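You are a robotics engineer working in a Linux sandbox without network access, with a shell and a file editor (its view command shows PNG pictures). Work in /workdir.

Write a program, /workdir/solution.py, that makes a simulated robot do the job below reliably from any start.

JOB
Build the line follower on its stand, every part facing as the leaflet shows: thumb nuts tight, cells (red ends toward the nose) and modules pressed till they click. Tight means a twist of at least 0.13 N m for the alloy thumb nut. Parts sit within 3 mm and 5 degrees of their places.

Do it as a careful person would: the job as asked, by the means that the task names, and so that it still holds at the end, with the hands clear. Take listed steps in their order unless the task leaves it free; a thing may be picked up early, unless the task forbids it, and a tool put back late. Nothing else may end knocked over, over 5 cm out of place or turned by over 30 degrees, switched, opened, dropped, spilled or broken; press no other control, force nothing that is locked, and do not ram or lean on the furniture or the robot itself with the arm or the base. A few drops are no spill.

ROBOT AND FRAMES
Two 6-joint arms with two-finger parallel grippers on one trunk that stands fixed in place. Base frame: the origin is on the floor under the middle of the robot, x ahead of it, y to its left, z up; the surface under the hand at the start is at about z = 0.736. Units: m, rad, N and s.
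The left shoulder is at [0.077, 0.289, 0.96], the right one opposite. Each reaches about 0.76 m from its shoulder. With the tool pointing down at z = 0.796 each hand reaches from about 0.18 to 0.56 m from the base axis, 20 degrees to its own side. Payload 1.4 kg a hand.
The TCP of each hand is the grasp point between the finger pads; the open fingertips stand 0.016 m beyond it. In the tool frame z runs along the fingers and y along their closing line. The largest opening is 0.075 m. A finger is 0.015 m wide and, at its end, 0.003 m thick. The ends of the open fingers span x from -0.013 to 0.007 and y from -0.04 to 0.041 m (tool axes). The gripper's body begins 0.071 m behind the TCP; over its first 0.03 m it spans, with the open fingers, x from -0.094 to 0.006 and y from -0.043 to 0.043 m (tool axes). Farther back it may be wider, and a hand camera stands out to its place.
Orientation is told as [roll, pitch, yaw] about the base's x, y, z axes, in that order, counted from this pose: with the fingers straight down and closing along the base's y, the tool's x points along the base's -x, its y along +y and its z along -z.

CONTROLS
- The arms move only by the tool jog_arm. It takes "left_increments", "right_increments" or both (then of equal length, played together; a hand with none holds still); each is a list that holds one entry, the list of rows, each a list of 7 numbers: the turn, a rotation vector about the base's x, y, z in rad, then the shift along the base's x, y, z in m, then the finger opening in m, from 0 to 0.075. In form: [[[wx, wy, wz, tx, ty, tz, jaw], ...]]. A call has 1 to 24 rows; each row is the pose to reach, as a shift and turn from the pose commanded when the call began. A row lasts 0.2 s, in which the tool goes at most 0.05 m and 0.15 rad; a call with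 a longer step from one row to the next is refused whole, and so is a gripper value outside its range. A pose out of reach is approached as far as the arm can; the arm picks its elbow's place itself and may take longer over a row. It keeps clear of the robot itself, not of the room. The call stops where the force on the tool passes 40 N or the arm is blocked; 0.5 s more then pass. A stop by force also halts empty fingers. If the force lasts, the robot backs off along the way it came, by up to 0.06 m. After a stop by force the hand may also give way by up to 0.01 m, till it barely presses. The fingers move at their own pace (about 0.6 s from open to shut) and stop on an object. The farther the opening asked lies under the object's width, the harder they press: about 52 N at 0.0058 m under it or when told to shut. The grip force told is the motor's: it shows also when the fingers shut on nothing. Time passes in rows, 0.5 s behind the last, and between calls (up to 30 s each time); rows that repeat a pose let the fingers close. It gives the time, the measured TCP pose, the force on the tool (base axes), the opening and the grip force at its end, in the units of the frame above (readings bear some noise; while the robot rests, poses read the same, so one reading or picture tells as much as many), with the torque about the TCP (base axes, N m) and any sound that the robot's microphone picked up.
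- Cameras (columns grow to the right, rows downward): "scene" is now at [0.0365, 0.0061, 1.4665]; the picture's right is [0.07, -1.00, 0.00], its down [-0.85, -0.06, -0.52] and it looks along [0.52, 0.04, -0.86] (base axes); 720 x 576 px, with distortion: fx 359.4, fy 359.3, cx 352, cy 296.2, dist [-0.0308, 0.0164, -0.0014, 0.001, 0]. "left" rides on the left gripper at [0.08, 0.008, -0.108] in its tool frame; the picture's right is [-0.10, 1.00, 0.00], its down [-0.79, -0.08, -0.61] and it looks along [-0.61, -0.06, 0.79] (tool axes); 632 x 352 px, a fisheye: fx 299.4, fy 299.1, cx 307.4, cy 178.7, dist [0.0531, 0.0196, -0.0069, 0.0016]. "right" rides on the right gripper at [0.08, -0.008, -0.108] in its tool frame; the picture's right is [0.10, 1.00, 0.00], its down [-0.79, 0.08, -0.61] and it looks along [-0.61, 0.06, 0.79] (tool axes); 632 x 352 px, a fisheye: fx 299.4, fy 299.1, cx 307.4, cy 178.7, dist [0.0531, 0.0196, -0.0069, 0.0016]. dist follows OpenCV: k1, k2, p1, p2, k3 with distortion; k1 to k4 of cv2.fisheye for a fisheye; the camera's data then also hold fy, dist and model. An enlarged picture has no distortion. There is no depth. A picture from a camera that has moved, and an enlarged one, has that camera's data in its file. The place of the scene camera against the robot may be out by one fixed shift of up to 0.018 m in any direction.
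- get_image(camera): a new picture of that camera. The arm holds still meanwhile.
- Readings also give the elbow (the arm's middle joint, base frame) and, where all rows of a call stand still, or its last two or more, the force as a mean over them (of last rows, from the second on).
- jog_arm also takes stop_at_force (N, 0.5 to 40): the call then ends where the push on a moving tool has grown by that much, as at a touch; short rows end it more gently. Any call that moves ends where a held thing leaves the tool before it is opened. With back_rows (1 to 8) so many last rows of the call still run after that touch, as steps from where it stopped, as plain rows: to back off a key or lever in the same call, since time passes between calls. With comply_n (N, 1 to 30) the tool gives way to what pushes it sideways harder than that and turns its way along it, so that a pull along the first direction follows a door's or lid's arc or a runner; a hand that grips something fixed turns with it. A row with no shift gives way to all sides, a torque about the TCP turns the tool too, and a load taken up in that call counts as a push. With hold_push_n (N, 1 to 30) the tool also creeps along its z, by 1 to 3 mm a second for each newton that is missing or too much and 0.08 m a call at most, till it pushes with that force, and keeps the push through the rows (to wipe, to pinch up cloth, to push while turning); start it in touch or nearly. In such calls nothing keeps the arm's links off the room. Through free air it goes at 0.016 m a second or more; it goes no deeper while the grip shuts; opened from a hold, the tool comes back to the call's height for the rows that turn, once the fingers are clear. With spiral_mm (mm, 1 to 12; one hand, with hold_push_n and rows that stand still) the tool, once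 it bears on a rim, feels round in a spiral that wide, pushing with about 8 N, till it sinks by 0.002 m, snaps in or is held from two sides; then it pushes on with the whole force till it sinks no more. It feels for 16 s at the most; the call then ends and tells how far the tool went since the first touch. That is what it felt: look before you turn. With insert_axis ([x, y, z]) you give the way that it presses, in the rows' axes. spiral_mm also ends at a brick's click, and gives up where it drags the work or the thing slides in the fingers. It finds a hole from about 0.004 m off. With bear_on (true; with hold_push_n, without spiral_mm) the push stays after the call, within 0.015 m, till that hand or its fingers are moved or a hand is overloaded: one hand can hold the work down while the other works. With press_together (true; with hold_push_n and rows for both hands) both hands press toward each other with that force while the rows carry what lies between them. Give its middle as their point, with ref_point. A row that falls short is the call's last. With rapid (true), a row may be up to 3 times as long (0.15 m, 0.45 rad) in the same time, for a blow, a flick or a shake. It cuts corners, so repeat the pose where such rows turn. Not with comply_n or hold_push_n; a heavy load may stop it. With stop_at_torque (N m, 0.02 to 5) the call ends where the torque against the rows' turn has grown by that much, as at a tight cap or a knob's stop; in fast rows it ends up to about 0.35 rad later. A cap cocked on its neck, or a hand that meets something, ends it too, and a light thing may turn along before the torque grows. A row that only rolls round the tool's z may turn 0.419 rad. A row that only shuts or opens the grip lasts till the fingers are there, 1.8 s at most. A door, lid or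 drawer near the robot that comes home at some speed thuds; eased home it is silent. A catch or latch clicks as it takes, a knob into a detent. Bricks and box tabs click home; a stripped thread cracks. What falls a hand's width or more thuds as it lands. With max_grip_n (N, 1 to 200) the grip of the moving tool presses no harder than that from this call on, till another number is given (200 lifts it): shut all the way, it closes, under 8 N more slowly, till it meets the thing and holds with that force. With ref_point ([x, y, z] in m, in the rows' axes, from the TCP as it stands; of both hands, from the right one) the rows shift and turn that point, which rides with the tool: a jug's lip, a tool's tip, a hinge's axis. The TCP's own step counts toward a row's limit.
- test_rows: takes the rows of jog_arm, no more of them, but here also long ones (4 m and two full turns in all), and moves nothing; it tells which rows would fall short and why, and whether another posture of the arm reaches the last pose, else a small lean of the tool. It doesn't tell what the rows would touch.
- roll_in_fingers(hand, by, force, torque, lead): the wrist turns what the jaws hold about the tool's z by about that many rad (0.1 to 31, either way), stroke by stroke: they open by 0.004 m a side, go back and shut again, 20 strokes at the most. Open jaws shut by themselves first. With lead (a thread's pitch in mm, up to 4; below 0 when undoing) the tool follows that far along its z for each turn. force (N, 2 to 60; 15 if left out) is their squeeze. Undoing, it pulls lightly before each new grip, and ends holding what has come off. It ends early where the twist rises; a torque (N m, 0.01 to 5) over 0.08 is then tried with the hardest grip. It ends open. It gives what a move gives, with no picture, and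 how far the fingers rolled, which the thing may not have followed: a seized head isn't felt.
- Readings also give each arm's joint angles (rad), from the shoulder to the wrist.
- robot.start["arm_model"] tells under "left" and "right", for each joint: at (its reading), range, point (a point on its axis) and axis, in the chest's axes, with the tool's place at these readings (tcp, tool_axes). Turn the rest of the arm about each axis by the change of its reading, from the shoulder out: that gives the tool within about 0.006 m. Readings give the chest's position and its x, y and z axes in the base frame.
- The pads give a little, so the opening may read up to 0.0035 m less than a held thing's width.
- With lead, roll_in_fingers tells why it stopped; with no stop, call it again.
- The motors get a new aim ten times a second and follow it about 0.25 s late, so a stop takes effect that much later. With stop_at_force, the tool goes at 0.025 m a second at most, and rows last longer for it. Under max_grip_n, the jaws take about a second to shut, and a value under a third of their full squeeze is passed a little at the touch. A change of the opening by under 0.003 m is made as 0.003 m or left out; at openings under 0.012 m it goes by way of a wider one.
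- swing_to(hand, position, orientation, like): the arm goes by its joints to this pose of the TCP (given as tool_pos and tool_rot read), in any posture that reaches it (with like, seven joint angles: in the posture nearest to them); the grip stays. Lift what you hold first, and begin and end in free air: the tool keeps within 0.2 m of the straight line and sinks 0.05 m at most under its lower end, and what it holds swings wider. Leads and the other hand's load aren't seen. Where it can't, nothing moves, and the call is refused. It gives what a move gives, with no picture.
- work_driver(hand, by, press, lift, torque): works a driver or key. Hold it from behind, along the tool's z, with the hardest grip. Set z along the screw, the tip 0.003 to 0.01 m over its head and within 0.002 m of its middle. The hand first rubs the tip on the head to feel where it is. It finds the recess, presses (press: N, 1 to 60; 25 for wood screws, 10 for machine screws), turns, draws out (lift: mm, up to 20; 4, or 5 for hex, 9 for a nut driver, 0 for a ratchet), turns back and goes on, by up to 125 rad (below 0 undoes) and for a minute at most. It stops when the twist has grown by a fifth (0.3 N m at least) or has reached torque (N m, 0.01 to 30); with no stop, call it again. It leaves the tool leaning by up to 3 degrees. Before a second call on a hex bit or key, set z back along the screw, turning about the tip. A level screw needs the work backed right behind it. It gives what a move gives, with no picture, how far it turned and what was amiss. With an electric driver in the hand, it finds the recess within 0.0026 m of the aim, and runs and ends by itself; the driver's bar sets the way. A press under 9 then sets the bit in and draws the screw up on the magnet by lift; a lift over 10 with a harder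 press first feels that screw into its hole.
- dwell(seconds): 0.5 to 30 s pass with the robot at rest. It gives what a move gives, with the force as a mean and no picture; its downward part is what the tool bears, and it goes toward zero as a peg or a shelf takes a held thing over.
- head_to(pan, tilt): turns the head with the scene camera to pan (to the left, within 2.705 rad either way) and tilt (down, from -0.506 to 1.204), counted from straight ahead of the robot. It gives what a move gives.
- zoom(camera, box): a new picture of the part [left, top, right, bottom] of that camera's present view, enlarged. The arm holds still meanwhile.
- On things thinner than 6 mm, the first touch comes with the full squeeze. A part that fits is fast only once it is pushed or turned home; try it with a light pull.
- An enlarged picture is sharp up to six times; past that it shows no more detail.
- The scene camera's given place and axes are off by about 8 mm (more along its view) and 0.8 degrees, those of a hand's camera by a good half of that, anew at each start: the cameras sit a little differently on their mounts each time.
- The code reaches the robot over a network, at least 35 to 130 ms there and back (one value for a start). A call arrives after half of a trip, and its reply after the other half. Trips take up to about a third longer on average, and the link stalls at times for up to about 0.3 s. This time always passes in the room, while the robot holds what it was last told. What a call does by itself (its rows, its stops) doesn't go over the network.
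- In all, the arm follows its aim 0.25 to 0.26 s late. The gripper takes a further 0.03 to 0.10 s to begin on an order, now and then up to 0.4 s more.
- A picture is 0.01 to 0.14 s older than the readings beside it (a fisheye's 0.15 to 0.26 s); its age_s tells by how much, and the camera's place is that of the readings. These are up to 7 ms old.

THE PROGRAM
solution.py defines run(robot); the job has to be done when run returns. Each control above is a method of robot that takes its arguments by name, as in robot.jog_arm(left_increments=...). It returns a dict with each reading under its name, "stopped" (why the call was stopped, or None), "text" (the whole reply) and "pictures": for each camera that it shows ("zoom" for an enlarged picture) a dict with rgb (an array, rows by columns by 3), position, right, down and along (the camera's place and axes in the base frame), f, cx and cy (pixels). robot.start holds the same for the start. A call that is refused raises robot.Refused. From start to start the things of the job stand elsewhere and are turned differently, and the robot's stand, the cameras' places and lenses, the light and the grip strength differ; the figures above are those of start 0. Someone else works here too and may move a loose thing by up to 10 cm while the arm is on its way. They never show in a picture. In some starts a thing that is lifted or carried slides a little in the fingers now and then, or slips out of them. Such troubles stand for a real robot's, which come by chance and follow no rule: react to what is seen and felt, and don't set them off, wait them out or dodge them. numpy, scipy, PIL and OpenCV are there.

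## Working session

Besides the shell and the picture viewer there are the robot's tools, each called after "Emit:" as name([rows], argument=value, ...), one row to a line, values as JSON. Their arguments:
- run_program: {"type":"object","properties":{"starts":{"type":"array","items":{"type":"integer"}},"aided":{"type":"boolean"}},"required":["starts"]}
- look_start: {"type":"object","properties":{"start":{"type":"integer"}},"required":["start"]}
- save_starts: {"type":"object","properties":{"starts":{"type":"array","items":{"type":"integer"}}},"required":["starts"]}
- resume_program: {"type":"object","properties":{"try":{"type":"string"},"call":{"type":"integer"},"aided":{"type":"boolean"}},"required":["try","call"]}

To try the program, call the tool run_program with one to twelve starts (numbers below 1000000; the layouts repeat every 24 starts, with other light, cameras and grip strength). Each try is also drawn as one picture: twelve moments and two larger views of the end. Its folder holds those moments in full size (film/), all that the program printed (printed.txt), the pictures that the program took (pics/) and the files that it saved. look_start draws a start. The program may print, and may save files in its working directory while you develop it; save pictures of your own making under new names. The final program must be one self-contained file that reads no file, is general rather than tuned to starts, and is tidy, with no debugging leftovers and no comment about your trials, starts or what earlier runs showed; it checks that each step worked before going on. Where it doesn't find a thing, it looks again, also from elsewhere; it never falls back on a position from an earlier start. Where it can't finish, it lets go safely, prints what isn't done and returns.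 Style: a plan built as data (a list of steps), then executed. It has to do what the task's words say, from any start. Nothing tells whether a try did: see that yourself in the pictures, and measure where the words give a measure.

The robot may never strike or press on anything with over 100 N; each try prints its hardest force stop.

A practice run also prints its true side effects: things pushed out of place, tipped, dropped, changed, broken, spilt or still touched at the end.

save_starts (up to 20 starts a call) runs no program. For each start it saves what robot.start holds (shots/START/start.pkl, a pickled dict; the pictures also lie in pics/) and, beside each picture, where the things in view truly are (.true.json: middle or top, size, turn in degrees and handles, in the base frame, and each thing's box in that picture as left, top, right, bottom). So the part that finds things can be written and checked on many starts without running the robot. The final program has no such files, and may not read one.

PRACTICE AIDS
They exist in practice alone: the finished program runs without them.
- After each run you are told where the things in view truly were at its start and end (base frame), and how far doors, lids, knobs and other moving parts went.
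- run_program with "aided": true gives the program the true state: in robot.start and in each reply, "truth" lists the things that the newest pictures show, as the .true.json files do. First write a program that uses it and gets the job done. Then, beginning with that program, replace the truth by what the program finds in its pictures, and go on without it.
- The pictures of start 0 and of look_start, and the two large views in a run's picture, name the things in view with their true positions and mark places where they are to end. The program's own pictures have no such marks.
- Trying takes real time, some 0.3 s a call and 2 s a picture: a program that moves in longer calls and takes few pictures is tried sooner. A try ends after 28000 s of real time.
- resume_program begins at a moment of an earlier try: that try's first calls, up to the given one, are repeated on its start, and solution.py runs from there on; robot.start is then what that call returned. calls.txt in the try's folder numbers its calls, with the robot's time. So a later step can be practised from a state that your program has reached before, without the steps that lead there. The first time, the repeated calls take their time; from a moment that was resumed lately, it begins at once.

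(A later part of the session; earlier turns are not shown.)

```bash
cd /workdir; python3 -c "
import pickle,numpy as np,os
np.set_printoptions(precision=3,suppress=True,linewidth=200)
for s in sorted(map(int,os.listdir('shots'))):
    d=pickle.load(open(f'shots/{s}/start.pkl','rb'))
    p=d['pictures']['scene']
    print(s,p['position'],p['along'],p['f'],p['rgb'].shape,d.get('head pan, tilt'),d['left_tool_pos'],d['right_tool_pos'],d['pictures']['left']['f'],d['pictures']['left']['rgb'].shape,d['chest position'])
"
```

```text
0 [0.036 0.006 1.466] [ 0.516  0.038 -0.856] 359.4 (576, 720, 3) [0.073, 1.028] [0.3112, 0.1163, 0.9829] [0.2631, -0.4598, 0.9806] 299.4 (352, 632, 3) [-0.0001, 0.0, 0.9599]
1 [ 0.143 -0.093  1.869] [ 0.276  0.015 -0.961] 561.5 (576, 720, 3) None [0.3069, 0.3791, 0.9788] [0.191, -0.5322, 0.9829] 299.4 (352, 632, 3) [0.0001, 0.0, 0.9601]
2 [0.236 0.481 1.678] [ 0.099 -0.643 -0.76 ] 759.9 (576, 720, 3) None [0.316, 0.3512, 0.9872] [0.2762, -0.2815, 1.0146] 299.4 (352, 632, 3) [-0.0001, -0.0, 0.9601]
3 [0.209 0.501 1.571] [ 0.204 -0.601 -0.773] 543.5 (576, 720, 3) None [0.3143, 0.3558, 0.9789] [0.2888, -0.4111, 1.0142] 299.4 (352, 632, 3) [0.0001, 0.0, 0.9601]
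4 [ 0.073 -0.323  1.712] [ 0.382  0.362 -0.851] 608.0 (576, 720, 3) None [0.2634, 0.4664, 0.9909] [0.3114, -0.1158, 0.9939] 299.4 (352, 632, 3) [-0.0, -0.0003, 0.9601]
5 [-0.02   0.392  1.663] [ 0.431 -0.368 -0.824] 594.5 (576, 720, 3) None [0.265, 0.4563, 0.9864] [0.2587, -0.4684, 1.0107] 299.4 (352, 632, 3) [0.0001, 0.0, 0.9601]
6 [0.259 0.157 1.821] [ 0.211 -0.06  -0.976] 713.6 (576, 720, 3) None [0.2762, 0.1891, 1.0104] [0.2757, -0.4422, 0.9818] 299.4 (352, 632, 3) [0.0, -0.0001, 0.9601]
7 [0.19 0.14 1.83] [ 0.24  -0.178 -0.954] 592.6 (576, 720, 3) None [0.3079, 0.1358, 0.9849] [0.2518, -0.4713, 0.9791] 299.4 (352, 632, 3) [-0.0002, 0.0001, 0.96]
8 [ 0.204 -0.089  1.872] [ 0.173  0.131 -0.976] 576.9 (576, 720, 3) None [0.2366, 0.4915, 0.9771] [0.2841, -0.4308, 0.9745] 299.4 (352, 632, 3) [0.0001, -0.0001, 0.9601]
9 [ 0.215 -0.037  1.865] [ 0.233 -0.051 -0.971] 588.8 (576, 720, 3) None [0.279, 0.441, 0.9925] [0.2467, -0.4858, 0.9911] 299.4 (352, 632, 3) [0.0001, -0.0002, 0.9599]
10 [ 0.166 -0.227  1.866] [ 0.242  0.187 -0.952] 701.8 (576, 720, 3) None [0.2693, 0.4529, 0.9891] [0.2847, -0.1736, 0.9917] 299.4 (352, 632, 3) [0.0, 0.0001, 0.96]
11 [0.333 0.589 1.652] [ 0.148 -0.578 -0.803] 606.5 (576, 720, 3) None [0.2701, 0.4586, 0.9908] [0.3048, -0.1309, 0.9938] 299.4 (352, 632, 3) [0.0002, -0.0, 0.9599]
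12 [0.038 0.026 1.472] [ 0.548  0.171 -0.819] 343.7 (576, 720, 3) [0.304, 0.96] [0.2385, 0.4897, 0.9795] [0.2864, -0.4313, 0.9796] 299.4 (352, 632, 3) [0.0001, 0.0, 0.9599]
13 [0.099 0.423 1.625] [ 0.405 -0.546 -0.734] 728.9 (576, 720, 3) None [0.3057, 0.3806, 0.9899] [0.3427, -0.3005, 0.9914] 299.4 (352, 632, 3) [0.0001, 0.0002, 0.9599]
14 [-0.041 -0.478  1.695] [ 0.457  0.395 -0.797] 649.0 (576, 720, 3) None [0.2938, 0.4167, 1.0151] [0.3192, -0.2325, 0.9839] 299.4 (352, 632, 3) [0.0001, -0.0003, 0.9599]
15 [-0.035  0.74   1.456] [ 0.46  -0.606 -0.649] 640.5 (576, 720, 3) None [0.2845, 0.1763, 1.0173] [0.2926, -0.4163, 1.0033] 299.4 (352, 632, 3) [0.0001, -0.0002, 0.9601]
16 [0.319 0.615 1.593] [ 0.149 -0.622 -0.769] 606.7 (576, 720, 3) None [0.2765, 0.4443, 0.9822] [0.3281, -0.2184, 0.9848] 299.4 (352, 632, 3) [-0.0001, 0.0002, 0.96]
17 [ 0.129 -0.121  1.861] [ 0.331  0.084 -0.94 ] 582.0 (576, 720, 3) None [0.3051, 0.3869, 0.9845] [0.3038, -0.2497, 0.9859] 299.4 (352, 632, 3) [0.0001, 0.0001, 0.96]
18 [ 0.088 -0.378  1.71 ] [ 0.278  0.401 -0.873] 560.3 (576, 720, 3) None [0.3126, 0.2424, 0.9881] [0.2922, -0.4115, 0.9832] 299.4 (352, 632, 3) [0.0001, 0.0, 0.96]
19 [-0.087 -0.079  2.108] [ 0.383  0.118 -0.916] 759.9 (576, 720, 3) None [0.3214, 0.2311, 0.9851] [0.2871, -0.4207, 0.9827] 299.4 (352, 632, 3) [0.0, -0.0, 0.9599]
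20 [0.127 0.21  1.855] [ 0.256 -0.187 -0.948] 636.3 (576, 720, 3) None [0.2981, 0.1456, 1.0023] [0.2694, -0.4507, 0.9727] 299.4 (352, 632, 3) [0.0001, 0.0002, 0.9601]
21 [ 0.143 -0.406  1.679] [ 0.306  0.535 -0.787] 710.8 (576, 720, 3) None [0.3121, 0.2438, 0.9867] [0.2971, -0.4043, 0.9848] 299.4 (352, 632, 3) [0.0001, -0.0, 0.9599]
22 [ 0.271 -0.191  1.817] [ 0.213  0.186 -0.959] 686.6 (576, 720, 3) None [0.2928, 0.1553, 0.9877] [0.2613, -0.4622, 0.9854] 299.4 (352, 632, 3) [-0.0, 0.0002, 0.9599]
23 [0.037 0.003 1.467] [ 0.525  0.02  -0.851] 384.0 (576, 720, 3) [0.038, 1.018] [0.2783, 0.4415, 1.0181] [0.2846, -0.1741, 1.0305] 299.4 (352, 632, 3) [-0.0001, -0.0001, 0.9603]
24 [ 0.155 -0.054  1.859] [ 0.213  0.071 -0.974] 652.2 (576, 720, 3) None [0.3116, 0.112, 0.9833] [0.3067, -0.125, 0.9821] 299.4 (352, 632, 3) [-0.0001, -0.0, 0.96]
25 [0.166 0.49  1.64 ] [ 0.216 -0.563 -0.798] 524.6 (576, 720, 3) None [0.3064, 0.3789, 0.9777] [0.1899, -0.5293, 0.9826] 299.4 (352, 632, 3) [-0.0002, 0.0002, 0.9603]
26 [-0.011  0.41   1.655] [ 0.415 -0.58  -0.701] 755.5 (576, 720, 3) None [0.3155, 0.3508, 0.9857] [0.1637, -0.5442, 0.9879] 299.4 (352, 632, 3) [0.0, -0.0001, 0.9599]
27 [0.201 0.011 1.826] [ 0.257 -0.096 -0.962] 638.2 (576, 720, 3) None [0.3145, 0.3562, 0.9794] [0.3232, -0.3583, 0.9801] 299.4 (352, 632, 3) [-0.0001, 0.0, 0.9602]
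28 [0.036 0.013 1.467] [ 0.514  0.085 -0.853] 359.8 (576, 720, 3) [0.164, 1.023] [0.2611, 0.4629, 0.9903] [0.3024, -0.1357, 0.9936] 299.4 (352, 632, 3) [0.0, 0.0002, 0.9601]
29 [0.049 0.01  1.481] [ 0.642  0.066 -0.764] 317.9 (576, 720, 3) [0.103, 0.869] [0.3012, 0.1438, 1.0165] [0.2601, -0.4699, 0.9872] 299.4 (352, 632, 3) [0.0, -0.0002, 0.96]
30 [0.024 0.387 1.674] [ 0.427 -0.364 -0.827] 604.7 (576, 720, 3) None [0.2788, 0.185, 1.0102] [0.2758, -0.4407, 0.9804] 299.4 (352, 632, 3) [0.0, -0.0001, 0.9599]
31 [-0.035 -0.105  2.107] [ 0.38   0.084 -0.921] 759.9 (576, 720, 3) None [0.2995, 0.1462, 0.9819] [0.3005, -0.1436, 1.0174] 299.4 (352, 632, 3) [0.0001, -0.0001, 0.96]
48 [ 0.127 -0.5    1.695] [ 0.294  0.476 -0.829] 714.0 (576, 720, 3) None [0.3067, 0.1304, 1.0041] [0.3099, -0.1223, 0.9823] 299.4 (352, 632, 3) [-0.0001, -0.0001, 0.9601]
49 [-0.017  0.406  1.626] [ 0.438 -0.572 -0.693] 743.4 (576, 720, 3) None [0.3074, 0.381, 0.9787] [0.1871, -0.5223, 1.0288] 299.4 (352, 632, 3) [-0.0001, 0.0, 0.9599]
50 [0.014 0.355 1.656] [ 0.347 -0.564 -0.749] 615.0 (576, 720, 3) None [0.306, 0.2969, 1.0106] [0.2456, -0.3623, 1.0134] 299.4 (352, 632, 3) [0.0001, -0.0001, 0.96]
51 [ 0.219 -0.131  1.844] [ 0.173  0.029 -0.984] 541.0 (576, 720, 3) None [0.3137, 0.356, 0.9795] [0.2669, -0.2907, 1.0167] 299.4 (352, 632, 3) [-0.0001, -0.0001, 0.9599]
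72 [-0.026 -0.088  2.172] [ 0.3    0.08  -0.951] 759.9 (576, 720, 3) None [0.3038, 0.1316, 0.9826] [0.2945, -0.1526, 0.9821] 299.4 (352, 632, 3) [-0.0, 0.0001, 0.9601]
73 [ 0.11  -0.334  1.839] [ 0.315  0.224 -0.922] 619.0 (576, 720, 3) None [0.3068, 0.3791, 0.9779] [0.1908, -0.5302, 0.983] 299.4 (352, 632, 3) [0.0001, 0.0, 0.9601]
1000 [0.275 0.588 1.615] [ 0.212 -0.593 -0.777] 629.5 (576, 720, 3) None [0.2748, 0.443, 1.009] [0.2491, -0.4805, 0.9828] 299.4 (352, 632, 3) [-0.0001, 0.0, 0.96]
1001 [ 0.208 -0.248  1.867] [ 0.257  0.148 -0.955] 689.2 (576, 720, 3) None [0.3043, 0.3863, 0.9848] [0.3426, -0.271, 0.9859] 299.4 (352, 632, 3) [-0.0001, 0.0001, 0.96]
```

Emit:
look_start(start=1)

```text
time: 0.0
left_tool_pos: [0.3069, 0.3791, 0.9788]
left_tool_rot: [0.003, 0.016, 0.008]
left_ft_force: [0.7, 0.1, -0.2]
left_wrist_torque: [0.02, 0.01, -0.02]
left_finger_gap: 0.075
left_grasp_force: 0.1
left_joint angles: [-0.264, 0.124, 0.0, 1.7, 1.33, 1.578, -0.255]
left_elbow: [0.1111, 0.314, 1.2222]
right_tool_pos: [0.191, -0.5322, 0.9829]
right_tool_rot: [-0.012, -0.005, -0.011]
right_ft_force: [0.7, 0.0, -0.3]
right_wrist_torque: [0.0, 0.03, -0.01]
right_finger_gap: 0.075
right_grasp_force: 0.0
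right_joint angles: [-0.923, 0.059, 0.0, 1.751, 1.318, 1.574, -0.913]
right_elbow: [0.0821, -0.329, 1.224]
chest position: [0.0001, 0.0, 0.9601]
chest axes: [[1.0, -0.0001, 0.0], [0.0001, 1.0, 0.0], [0.0, 0.0, 1.0]]
pictures: runs/003_start1/pics/000_scene.png, runs/003_start1/pics/000_right.png, runs/003_start1/pics/000_left.png
```

```bash
cd /workdir; cat > solution.py <<'E'
import numpy as np
def run(robot):
    # leaflet and parts, enlarged
    for box in [[290,70,540,270],[300,90,420,186],[400,100,520,196],[300,150,420,246],[400,160,520,256],[310,240,460,360],[160,230,310,350],[460,240,610,360],[330,320,540,420]]:
        r=robot.zoom(camera='scene',box=box)
        print(r['text'][:300])
        print({k:(v if k!='rgb' else v.shape) for k,v in r['pictures']['zoom'].items()})
E
```

```text
(no output)
```

Emit:
run_program(starts=[1], aided=true)

```text
start 1: the program ran to its end; ended at 1 s after 9 calls; force stops 0; side effects: none; picture: runs/004_start1/film.png
truly, at the start (base frame, m): drive unit middle [0.531, 0.173, 0.78], turned -95.0 degrees; drive unit middle [0.523, 0.074, 0.78], turned -95.0 degrees; clamp bar middle [0.5, 0.253, 0.762], turned -95.0 degrees; upper deck middle [0.529, -0.417, 0.764], turned -95.0 degrees; lithium cell middle [0.316, -0.123, 0.745], turned -66.0 degrees; line sensor middle [0.462, -0.322, 0.755], turned 100.0 degrees; lithium cell middle [0.434, 0.073, 0.757], turned -95.0 degrees; line sensor middle [0.31, -0.255, 0.743], turned 23.0 degrees; alloy thumb nut middle [0.401, -0.109, 0.753], turned -14.0 degrees; alloy thumb nut middle [0.435, -0.511, 0.753], turned 27.0 degrees; alloy thumb nut middle [0.49, -0.533, 0.753], turned -79.0 degrees; controller board middle [0.347, -0.426, 0.755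], turned 17.0 degrees; driver module middle [0.381, -0.239, 0.757], turned 103.0 degrees; buzzer module middle [0.587, -0.466, 0.757], turned 25.0 degrees; range sensor middle [0.482, -0.618, 0.743], turned 57.0 degrees
truly, at the end (base frame, m): drive unit middle [0.531, 0.173, 0.78], turned -95.0 degrees; drive unit middle [0.523, 0.074, 0.78], turned -95.0 degrees; clamp bar middle [0.5, 0.253, 0.762], turned -95.0 degrees; upper deck middle [0.529, -0.417, 0.764], turned -95.0 degrees; lithium cell middle [0.316, -0.123, 0.745], turned -66.0 degrees; line sensor middle [0.462, -0.322, 0.755], turned 100.0 degrees; lithium cell middle [0.434, 0.073, 0.757], turned -95.0 degrees; line sensor middle [0.31, -0.255, 0.743], turned 23.0 degrees; alloy thumb nut middle [0.401, -0.109, 0.753], turned -14.0 degrees; alloy thumb nut middle [0.435, -0.511, 0.753], turned 27.0 degrees; alloy thumb nut middle [0.49, -0.533, 0.753], turned -79.0 degrees; controller board middle [0.347, -0.426, 0.755], turned 17.0 degrees; driver module middle [0.381, -0.239, 0.757], turned 103.0 degrees; buzzer module middle [0.587, -0.466, 0.757], turned 25.0 degrees; range sensor middle [0.482, -0.618, 0.743], turned 57.0 degrees
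cy': 652.4, 'age_s': 0.085, 'rgb': (579, 720, 3)}
5.98 times; it has an f, cx and cy of its own
{'position': array([ 0.1431, -0.0926,  1.8693]), 'right': array([ 0.0524, -0.9986,  0.    ]), 'down': array([-0.9596, -0.0503, -0.2767]), 'along': array([ 0.2764,  0.0145, -0.9609]), 'f': 3359.5, 'cx': 312.6, 'cy': 1237.9, 'age_s': 0.062, 'rgb': (579, 720, 3)}
5.97 times; it has an f, cx and cy of its own
{'position': array([ 0.1431, -0.0926,  1.8693]), 'right': array([ 0.0524, -0.9986,  0.    ]), 'down': array([-0.9596, -0.0503, -0.2767]), 'along': array([ 0.2764,  0.0145, -0.9609]), 'f': 3352.5, 'cx': -286.6, 'cy': 1176.4, 'age_s': 0.039, 'rgb': (579, 720, 3)}
5.99 times; it has an f, cx and cy of its own
{'position': array([ 0.1431, -0.0926,  1.8693]), 'right': array([ 0.0524, -0.9986,  0.    ]), 'down': array([-0.9596, -0.0503, -0.2767]), 'along': array([ 0.2764,  0.0145, -0.9609]), 'f': 3361.8, 'cx': 312.2, 'cy': 878.0, 'age_s': 0.083, 'rgb': (579, 720, 3)}
5.98 times; it has an f, cx and cy of its own
{'position': array([ 0.1431, -0.0926,  1.8693]), 'right': array([ 0.0524, -0.9986,  0.    ]), 'down': array([-0.9596, -0.0503, -0.2767]), 'along': array([ 0.2764,  0.0145, -0.9609]), 'f': 3357.2, 'cx': -287.0, 'cy': 817.5, 'age_s': 0.06, 'rgb': (579, 720, 3)}
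4.80 times; it has an f, cx and cy of its own
{'position': array([ 0.1431, -0.0926,  1.8693]), 'right': array([ 0.0524, -0.9986,  0.    ]), 'down': array([-0.9596, -0.0503, -0.2767]), 'along': array([ 0.2764,  0.0145, -0.9609]), 'f': 2692.4, 'cx': 201.5, 'cy': 270.5, 'age_s': 0.037, 'rgb': (579, 720, 3)}
4.77 times; it has an f, cx and cy of its own
{'position': array([ 0.1431, -0.0926,  1.8693]), 'right': array([ 0.0524, -0.9986,  0.    ]), 'down': array([-0.9596, -0.0503, -0.2767]), 'along': array([ 0.2764,  0.0145, -0.9609]), 'f': 2679.0, 'cx': 920.5, 'cy': 318.4, 'age_s': 0.091, 'rgb': (579, 720, 3)}
4.76 times; it has an f, cx and cy of its own
{'position': array([ 0.1431, -0.0926,  1.8693]), 'right': array([ 0.0524, -0.9986,  0.    ]), 'down': array([-0.9596, -0.0503, -0.2767]), 'along': array([ 0.2764,  0.0145, -0.9609]), 'f': 2673.1, 'cx': -514.4, 'cy': 270.2, 'age_s': 0.068, 'rgb': (579, 720, 3)}
3.41 times; it has an f, cx and cy of its own
{'position': array([ 0.1431, -0.0926,  1.8693]), 'right': array([ 0.0524, -0.9986,  0.    ]), 'down': array([-0.9596, -0.0503, -0.2767]), 'along': array([ 0.2764,  0.0145, -0.9609]), 'f': 1917.2, 'cx': 75.4, 'cy': 36.0, 'age_s': 0.056, 'rgb': (579, 720, 3)}
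```

```bash
cd /workdir; ls -R runs/004_start1 | head -50; cat runs/004_start1/calls.txt; python3 -c "
import cv2,numpy as np,glob
f=sorted(glob.glob('runs/004_start1/pics/*zoom*.png'))
print(f)
ims=[cv2.resize(cv2.imread(x),(900,720),interpolation=cv2.INTER_CUBIC) for x in f]
ims=[np.clip(i*1.6,0,255).astype('uint8') for i in ims]
cv2.imwrite('pics/m1.png',np.vstack([np.hstack(ims[1:3]),np.hstack(ims[3:5])]))
cv2.imwrite('pics/m2.png',np.vstack([np.hstack(ims[5:7]),np.hstack(ims[7:9])]))
"
```

```text
runs/004_start1:
calls.txt
film
film.png
pics
printed.txt
solution.py

runs/004_start1/film:
00_0s.png
01_0s.png
02_0s.png
03_0s.png
04_0s.png
05_0s.png
06_1s.png
07_1s.png
08_1s.png
09_1s.png
10_1s.png
11_1s.png

runs/004_start1/pics:
000_left.json
000_left.png
000_right.json
000_right.png
000_scene.json
000_scene.png
001_zoom.json
001_zoom.png
002_zoom.json
002_zoom.png
003_zoom.json
003_zoom.png
004_zoom.json
004_zoom.png
005_zoom.json
005_zoom.png
006_zoom.json
006_zoom.png
007_zoom.json
007_zoom.png
008_zoom.json
008_zoom.png
009_zoom.json
009_zoom.png
1 0.1 s zoom
2 0.2 s zoom
3 0.3 s zoom
4 0.4 s zoom
5 0.5 s zoom
6 0.6 s zoom
7 0.7 s zoom
8 0.8 s zoom
9 1.0 s zoom
['runs/004_start1/pics/001_zoom.png', 'runs/004_start1/pics/002_zoom.png', 'runs/004_start1/pics/003_zoom.png', 'runs/004_start1/pics/004_zoom.png', 'runs/004_start1/pics/005_zoom.png', 'runs/004_start1/pics/006_zoom.png', 'runs/004_start1/pics/007_zoom.png', 'runs/004_start1/pics/008_zoom.png', 'runs/004_start1/pics/009_zoom.png']
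```

View /workdir/pics/m1.png

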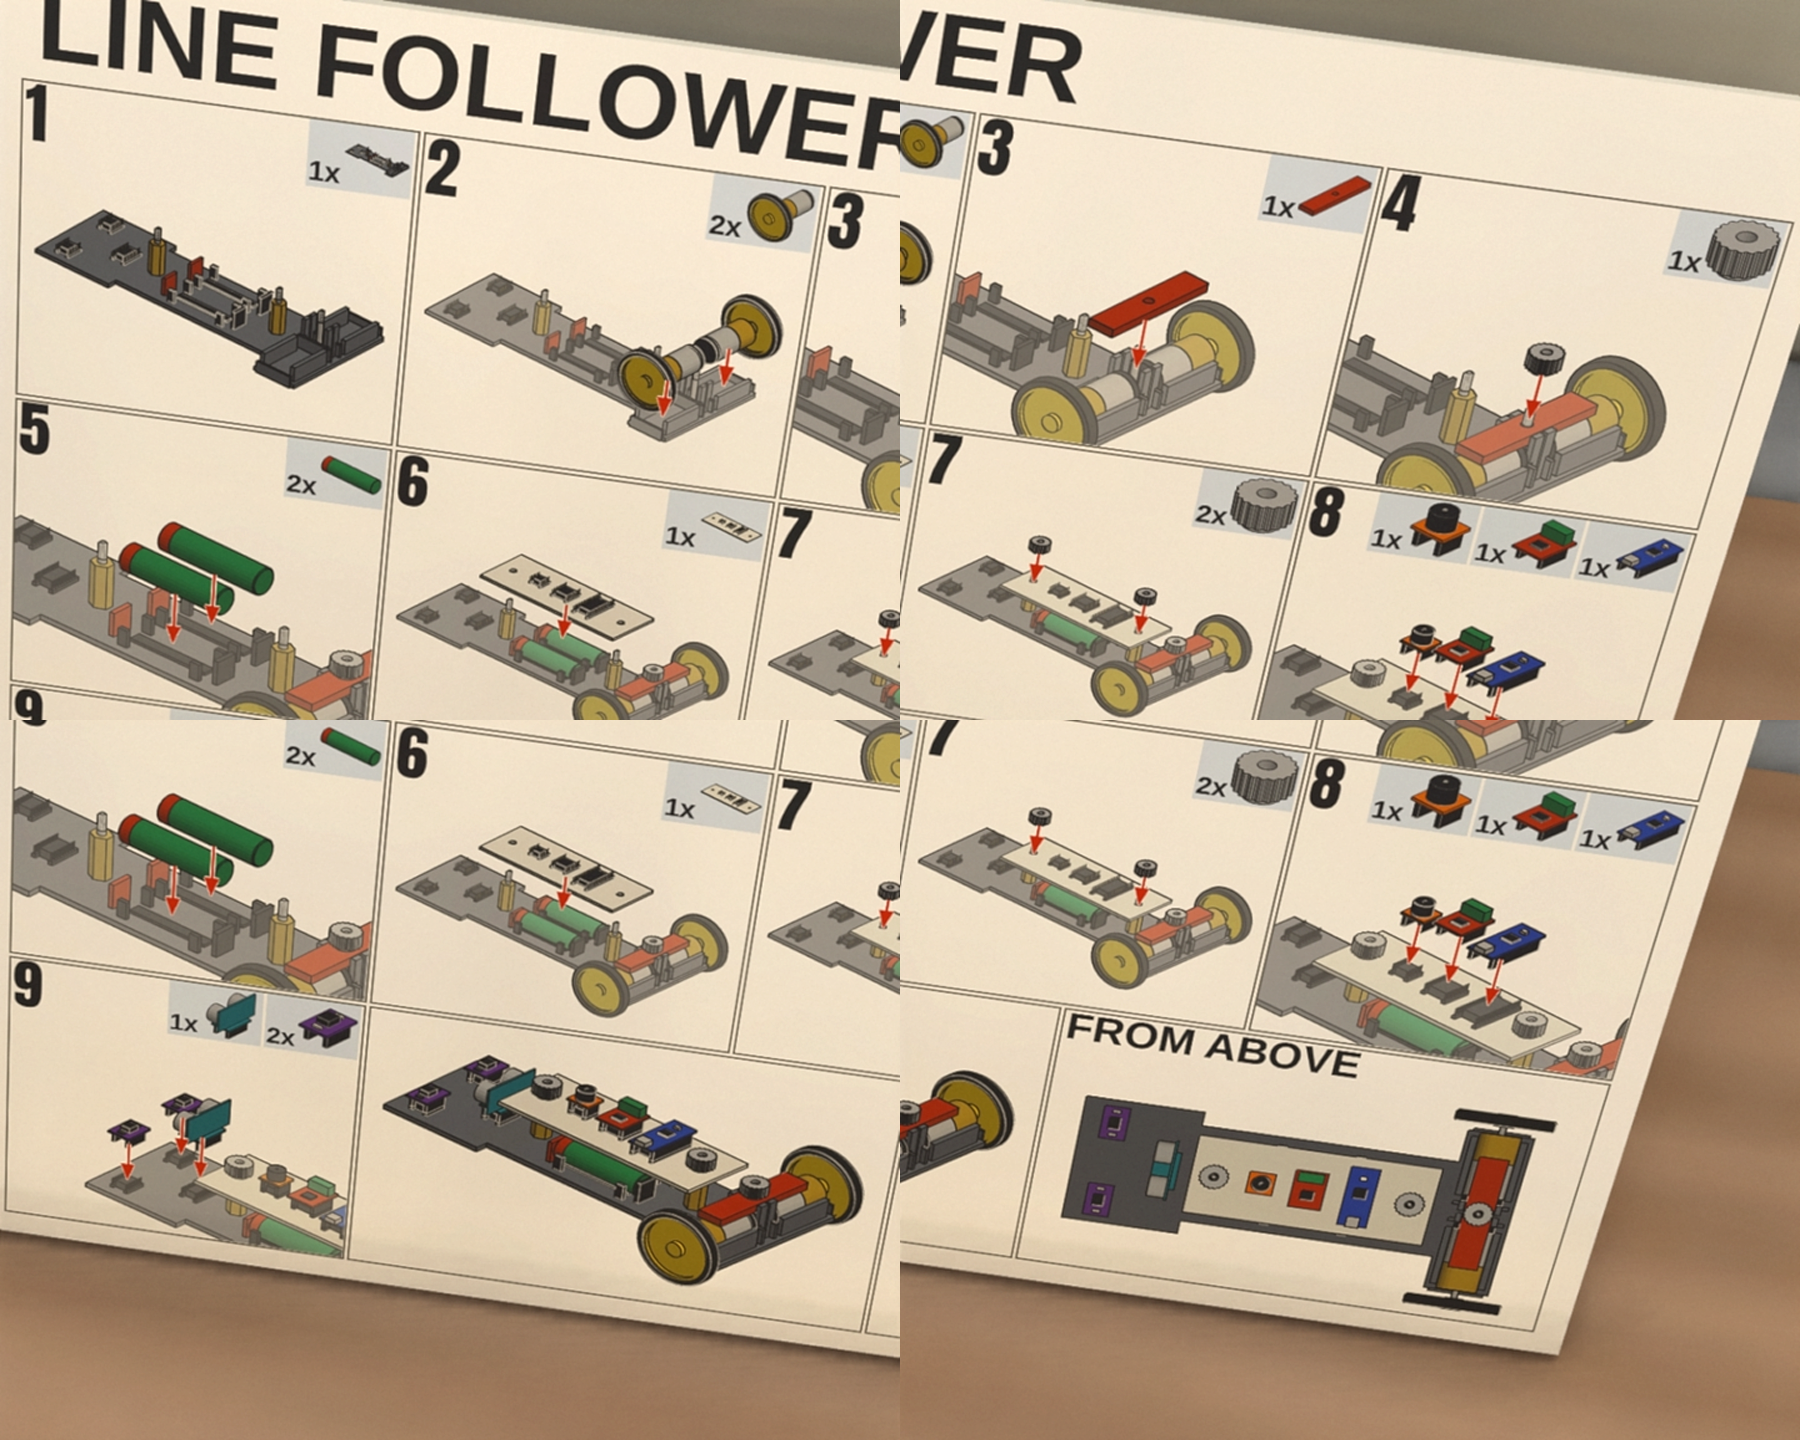

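View /workdir/pics/m2.png

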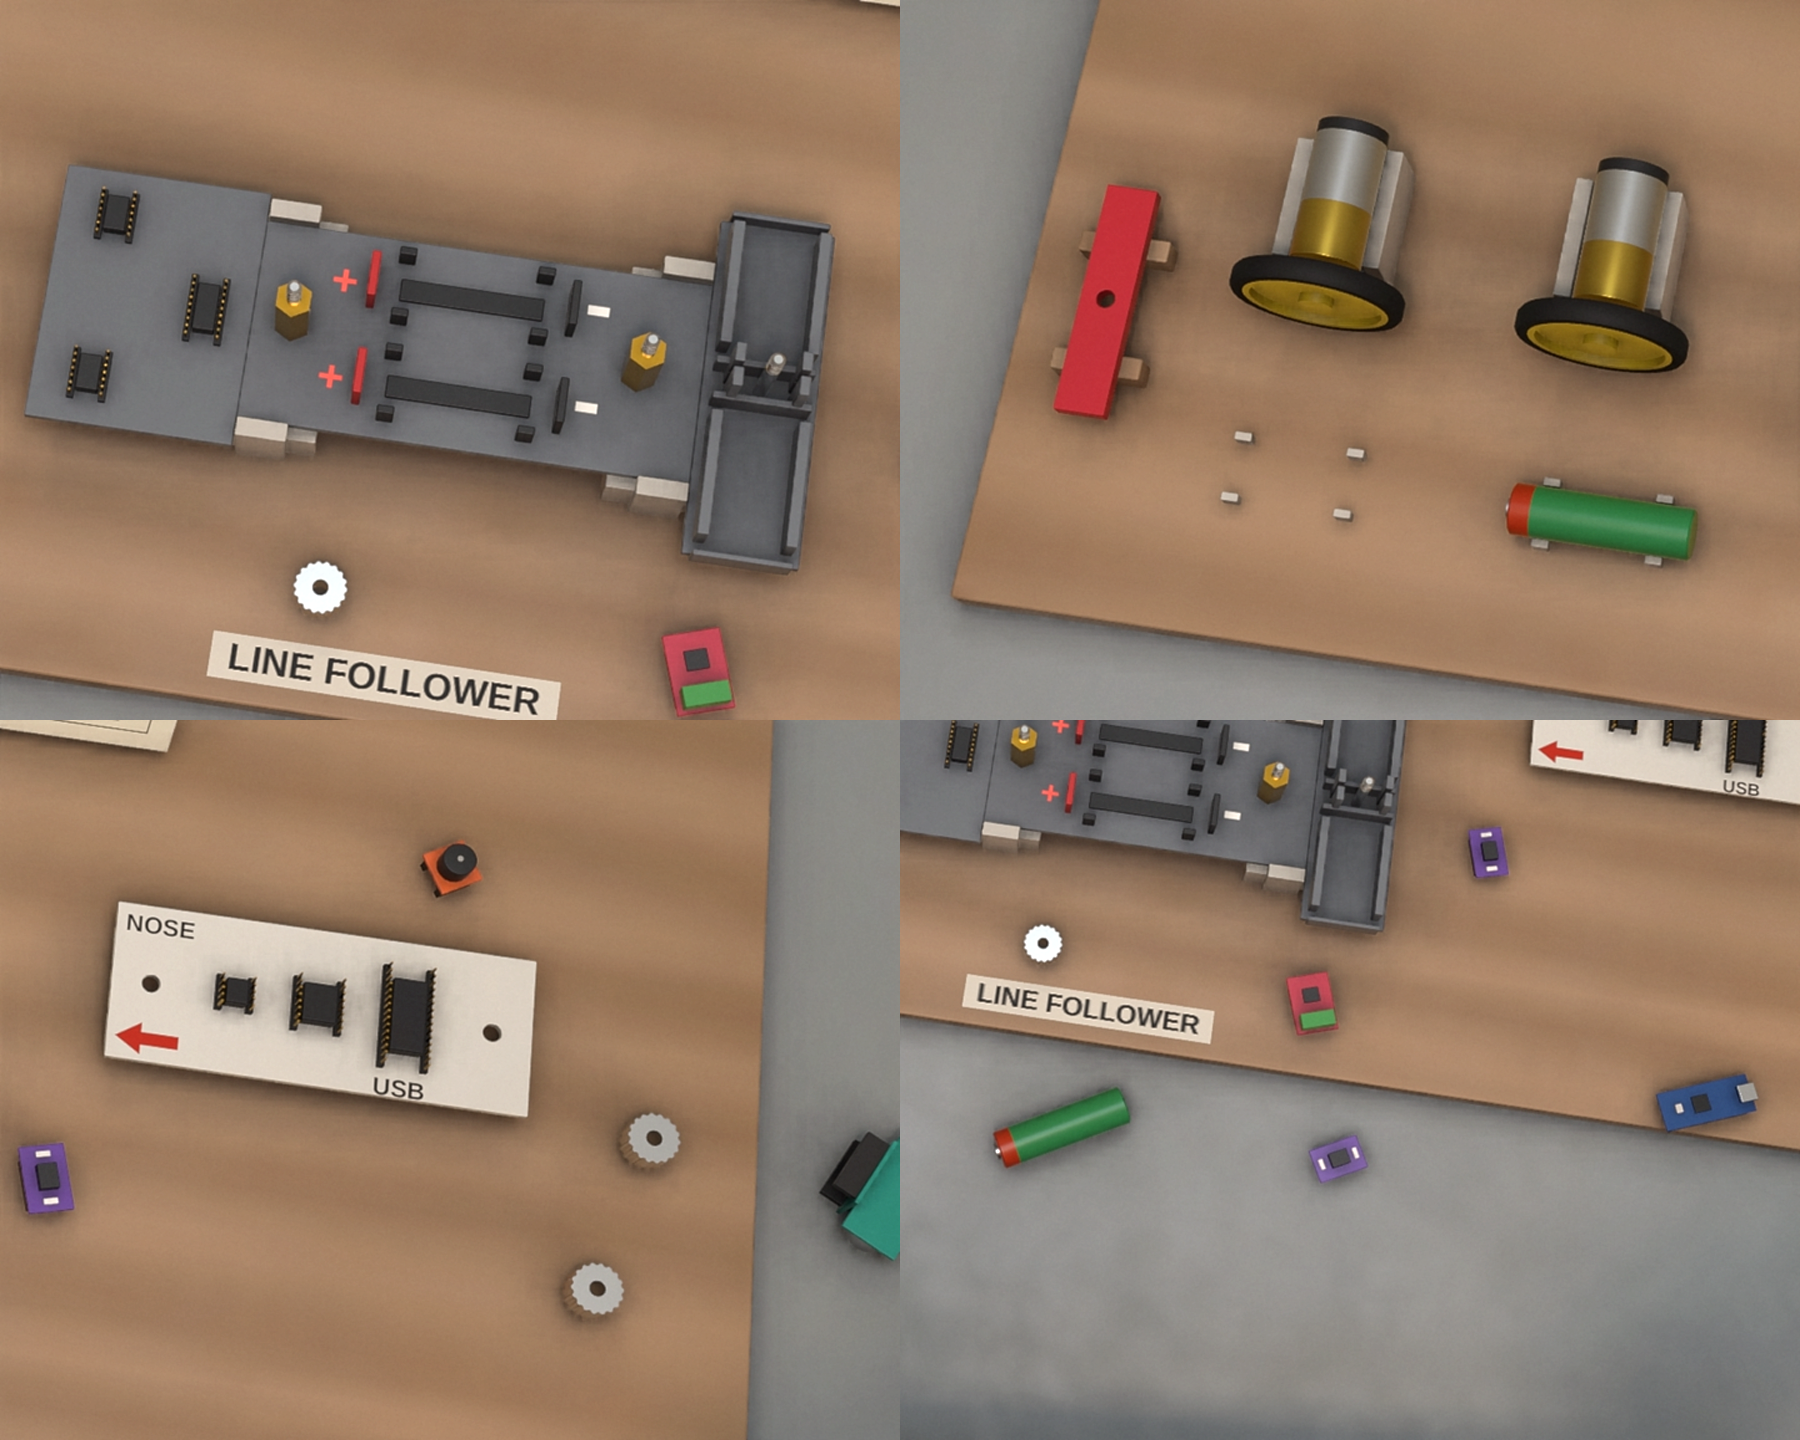

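```bash
cd /workdir; mkdir -p dev; cat > dev/truth.py <<'E'
import json,numpy as np
def things(s):
    d=json.load(open(f'/workdir/shots/{s}/pics/000_scene.true.json'))['things']
    for c in ['left','right']:
        for t in json.load(open(f'/workdir/shots/{s}/pics/000_{c}.true.json'))['things']:
            if not any(u['centre']==t['centre'] for u in d): d.append(t)
    return d
E
cd dev; python3 -c "
from truth import *
ab={'lithium cell':'cell','line sensor':'line','alloy thumb nut':'nut','controller board':'ctl','driver module':'drv','buzzer module':'buz','range sensor':'rng'}
for s in list(range(24))+[24,48,72,25,49,73,26,50,27,28,29,30,31]:
    d=things(s)
    ch=[t for t in d if t['name']=='upper deck'][0]
    c=[t for t in d if t['name']=='robot chassis']
    out=[]
    for t in d:
        if t['name'] in ab:
            x,y,z=t['centre']; r=min(np.hypot(x-.06,y-.3),np.hypot(x-.06,y+.3))
            if (t['name']!='lithium cell' and t['tilt']>2 and not(t['name']=='range sensor' and t['tilt']==90)) or r>0.56: out.append('%s(r%.2f t%d)'%(ab[t['name']],r,t['tilt']))
    print(s,len(d),ch['centre'],ch['yaw'],c[0]['centre'] if c else None,' '.join(out), [t['tilt'] for t in d if t['name']=='range sensor'])
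"

```

```text
0 16 [0.623, -0.157, 0.765] -76.0 [0.495, 0.09, 0.786] line(r0.61 t0) cell(r0.61 t0) drv(r0.61 t0) rng(r0.52 t80) [80]
1 15 [0.529, -0.417, 0.764] -95.0 None  [90]
2 16 [0.514, -0.444, 0.771] -98.0 [0.487, -0.166, 0.792] rng(r0.57 t90) [90]
3 16 [0.562, -0.421, 0.763] -100.0 [0.543, -0.143, 0.784] cell(r0.67 t0) line(r0.61 t0) [90]
4 16 [0.613, -0.162, 0.776] -83.0 [0.517, 0.1, 0.797] nut(r0.63 t0) nut(r0.48 t180) drv(r0.57 t0) [90]
5 15 [0.586, -0.201, 0.773] -87.0 None line(r0.63 t0) cell(r0.58 t9) nut(r0.61 t0) buz(r0.26 t104) [90]
6 16 [0.621, -0.181, 0.766] -85.0 [0.533, 0.083, 0.787] nut(r0.65 t0) [90]
7 16 [0.637, -0.168, 0.764] -77.0 [0.511, 0.081, 0.785] line(r0.64 t0) nut(r0.54 t90) nut(r0.37 t180) rng(r0.60 t90) [90]
8 15 [0.615, -0.159, 0.761] -84.0 None line(r0.63 t0) nut(r0.56 t0) ctl(r0.62 t176) drv(r0.46 t158) buz(r0.40 t180) [90]
9 15 [0.584, -0.312, 0.775] -90.0 None line(r0.59 t0) cell(r0.59 t9) line(r0.59 t0) buz(r0.59 t0) rng(r0.32 t112) [112]
10 16 [0.614, -0.254, 0.775] -80.0 [0.503, 0.002, 0.796] line(r0.60 t0) line(r0.58 t0) ctl(r0.36 t33) buz(r0.62 t0) [90]
11 16 [0.576, -0.293, 0.776] -101.0 [0.565, -0.015, 0.797] line(r0.59 t0) [90]
12 15 [0.598, -0.106, 0.762] -82.0 None line(r0.60 t0) ctl(r0.35 t27) [90]
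13 16 [0.555, -0.385, 0.774] -101.0 [0.545, -0.107, 0.795] line(r0.33 t82) ctl(r0.52 t176) [90]
14 16 [0.555, -0.331, 0.767] -92.0 [0.5, -0.057, 0.787] nut(r0.58 t0) rng(r0.53 t114) [114]
15 16 [0.654, -0.068, 0.766] -79.0 [0.537, 0.185, 0.787] line(r0.56 t0) nut(r0.59 t0) nut(r0.44 t90) ctl(r0.57 t0) drv(r0.64 t0) buz(r0.72 t0) rng(r0.47 t118) [118]
16 16 [0.534, -0.308, 0.768] -103.0 [0.529, -0.029, 0.789] line(r0.57 t0) line(r0.41 t180) [90]
17 16 [0.554, -0.366, 0.769] -97.0 [0.524, -0.089, 0.79] nut(r0.62 t0) buz(r0.27 t104) [90]
18 16 [0.629, -0.076, 0.771] -79.0 [0.513, 0.177, 0.791] line(r0.60 t0) line(r0.56 t0) nut(r0.63 t0) drv(r0.67 t0) [90]
19 16 [0.59, -0.109, 0.768] -82.0 [0.488, 0.15, 0.789] line(r0.63 t0) line(r0.36 t180) nut(r0.60 t0) nut(r0.64 t0) ctl(r0.63 t0) rng(r0.54 t78) [78]
20 16 [0.625, -0.168, 0.759] -80.0 [0.512, 0.086, 0.78] line(r0.60 t0) line(r0.36 t180) nut(r0.66 t0) nut(r0.61 t0) buz(r0.63 t0) [90]
21 16 [0.623, -0.08, 0.769] -78.0 [0.504, 0.172, 0.79] line(r0.41 t180) ctl(r0.66 t0) drv(r0.57 t0) [90]
22 16 [0.622, -0.253, 0.77] -83.0 [0.524, 0.008, 0.791] nut(r0.64 t0) nut(r0.66 t0) ctl(r0.53 t176) buz(r0.63 t0) [90]
23 16 [0.572, -0.189, 0.763] -89.0 [0.504, 0.082, 0.784] cell(r0.60 t0) buz(r0.59 t0) rng(r0.40 t130) [130]
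24 16 [0.623, -0.157, 0.765] -76.0 [0.495, 0.09, 0.786] line(r0.61 t0) cell(r0.61 t0) drv(r0.61 t0) rng(r0.52 t80) [80]
48 16 [0.623, -0.157, 0.765] -76.0 [0.495, 0.09, 0.786] line(r0.61 t0) cell(r0.61 t0) drv(r0.61 t0) rng(r0.52 t80) [80]
72 16 [0.623, -0.157, 0.765] -76.0 [0.495, 0.09, 0.786] line(r0.61 t0) cell(r0.61 t0) drv(r0.61 t0) rng(r0.52 t80) [80]
25 15 [0.529, -0.417, 0.764] -95.0 None  [90]
49 15 [0.529, -0.417, 0.764] -95.0 None  [90]
73 15 [0.529, -0.417, 0.764] -95.0 None  [90]
26 15 [0.514, -0.444, 0.771] -98.0 None rng(r0.57 t90) [90]
50 16 [0.514, -0.444, 0.771] -98.0 [0.487, -0.166, 0.792] rng(r0.57 t90) [90]
27 16 [0.562, -0.421, 0.763] -100.0 [0.543, -0.143, 0.784] cell(r0.67 t0) line(r0.61 t0) [90]
28 16 [0.613, -0.162, 0.776] -83.0 [0.517, 0.1, 0.797] nut(r0.63 t0) nut(r0.48 t180) drv(r0.57 t0) [90]
29 16 [0.586, -0.201, 0.773] -87.0 [0.508, 0.067, 0.793] line(r0.63 t0) cell(r0.58 t9) nut(r0.61 t0) buz(r0.26 t104) [90]
30 15 [0.621, -0.181, 0.766] -85.0 [0.533, 0.084, 0.787]  [90]
31 16 [0.637, -0.168, 0.764] -77.0 [0.511, 0.081, 0.785] line(r0.64 t0) nut(r0.54 t90) nut(r0.37 t180) rng(r0.60 t90) [90]
```

View /workdir/runs/004_start1/film.png

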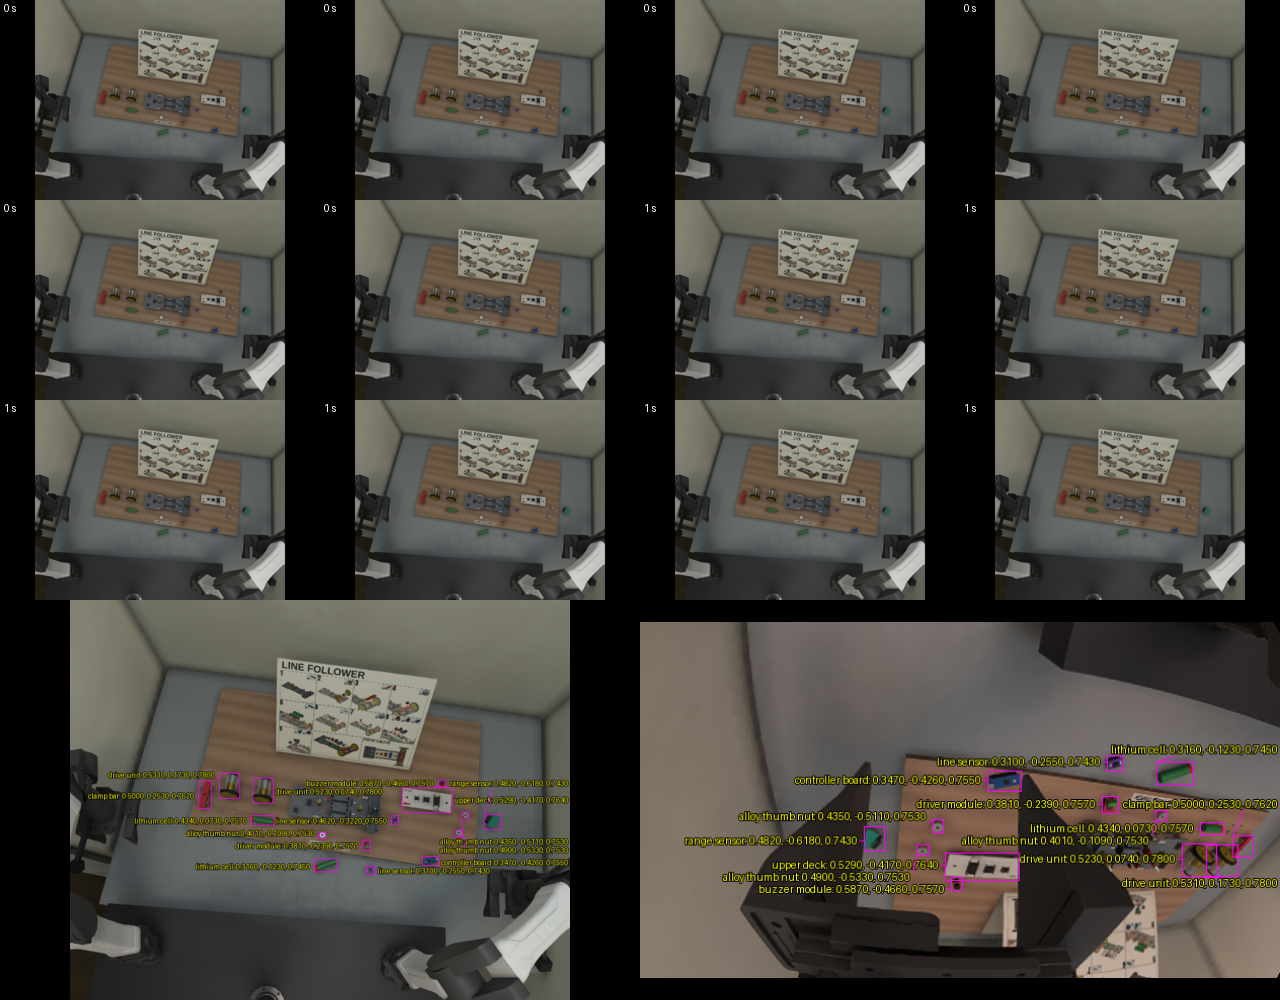

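```bash
cd /workdir; python3 -c "
import cv2,numpy as np
ims=[cv2.imread(f'shots/{s}/pics/000_scene.png') for s in [12,15,19,29]]
cv2.imwrite('pics/m1.png',np.vstack([np.hstack(ims[0:2]),np.hstack(ims[2:4])]))
"
```

```text
(no output)
```

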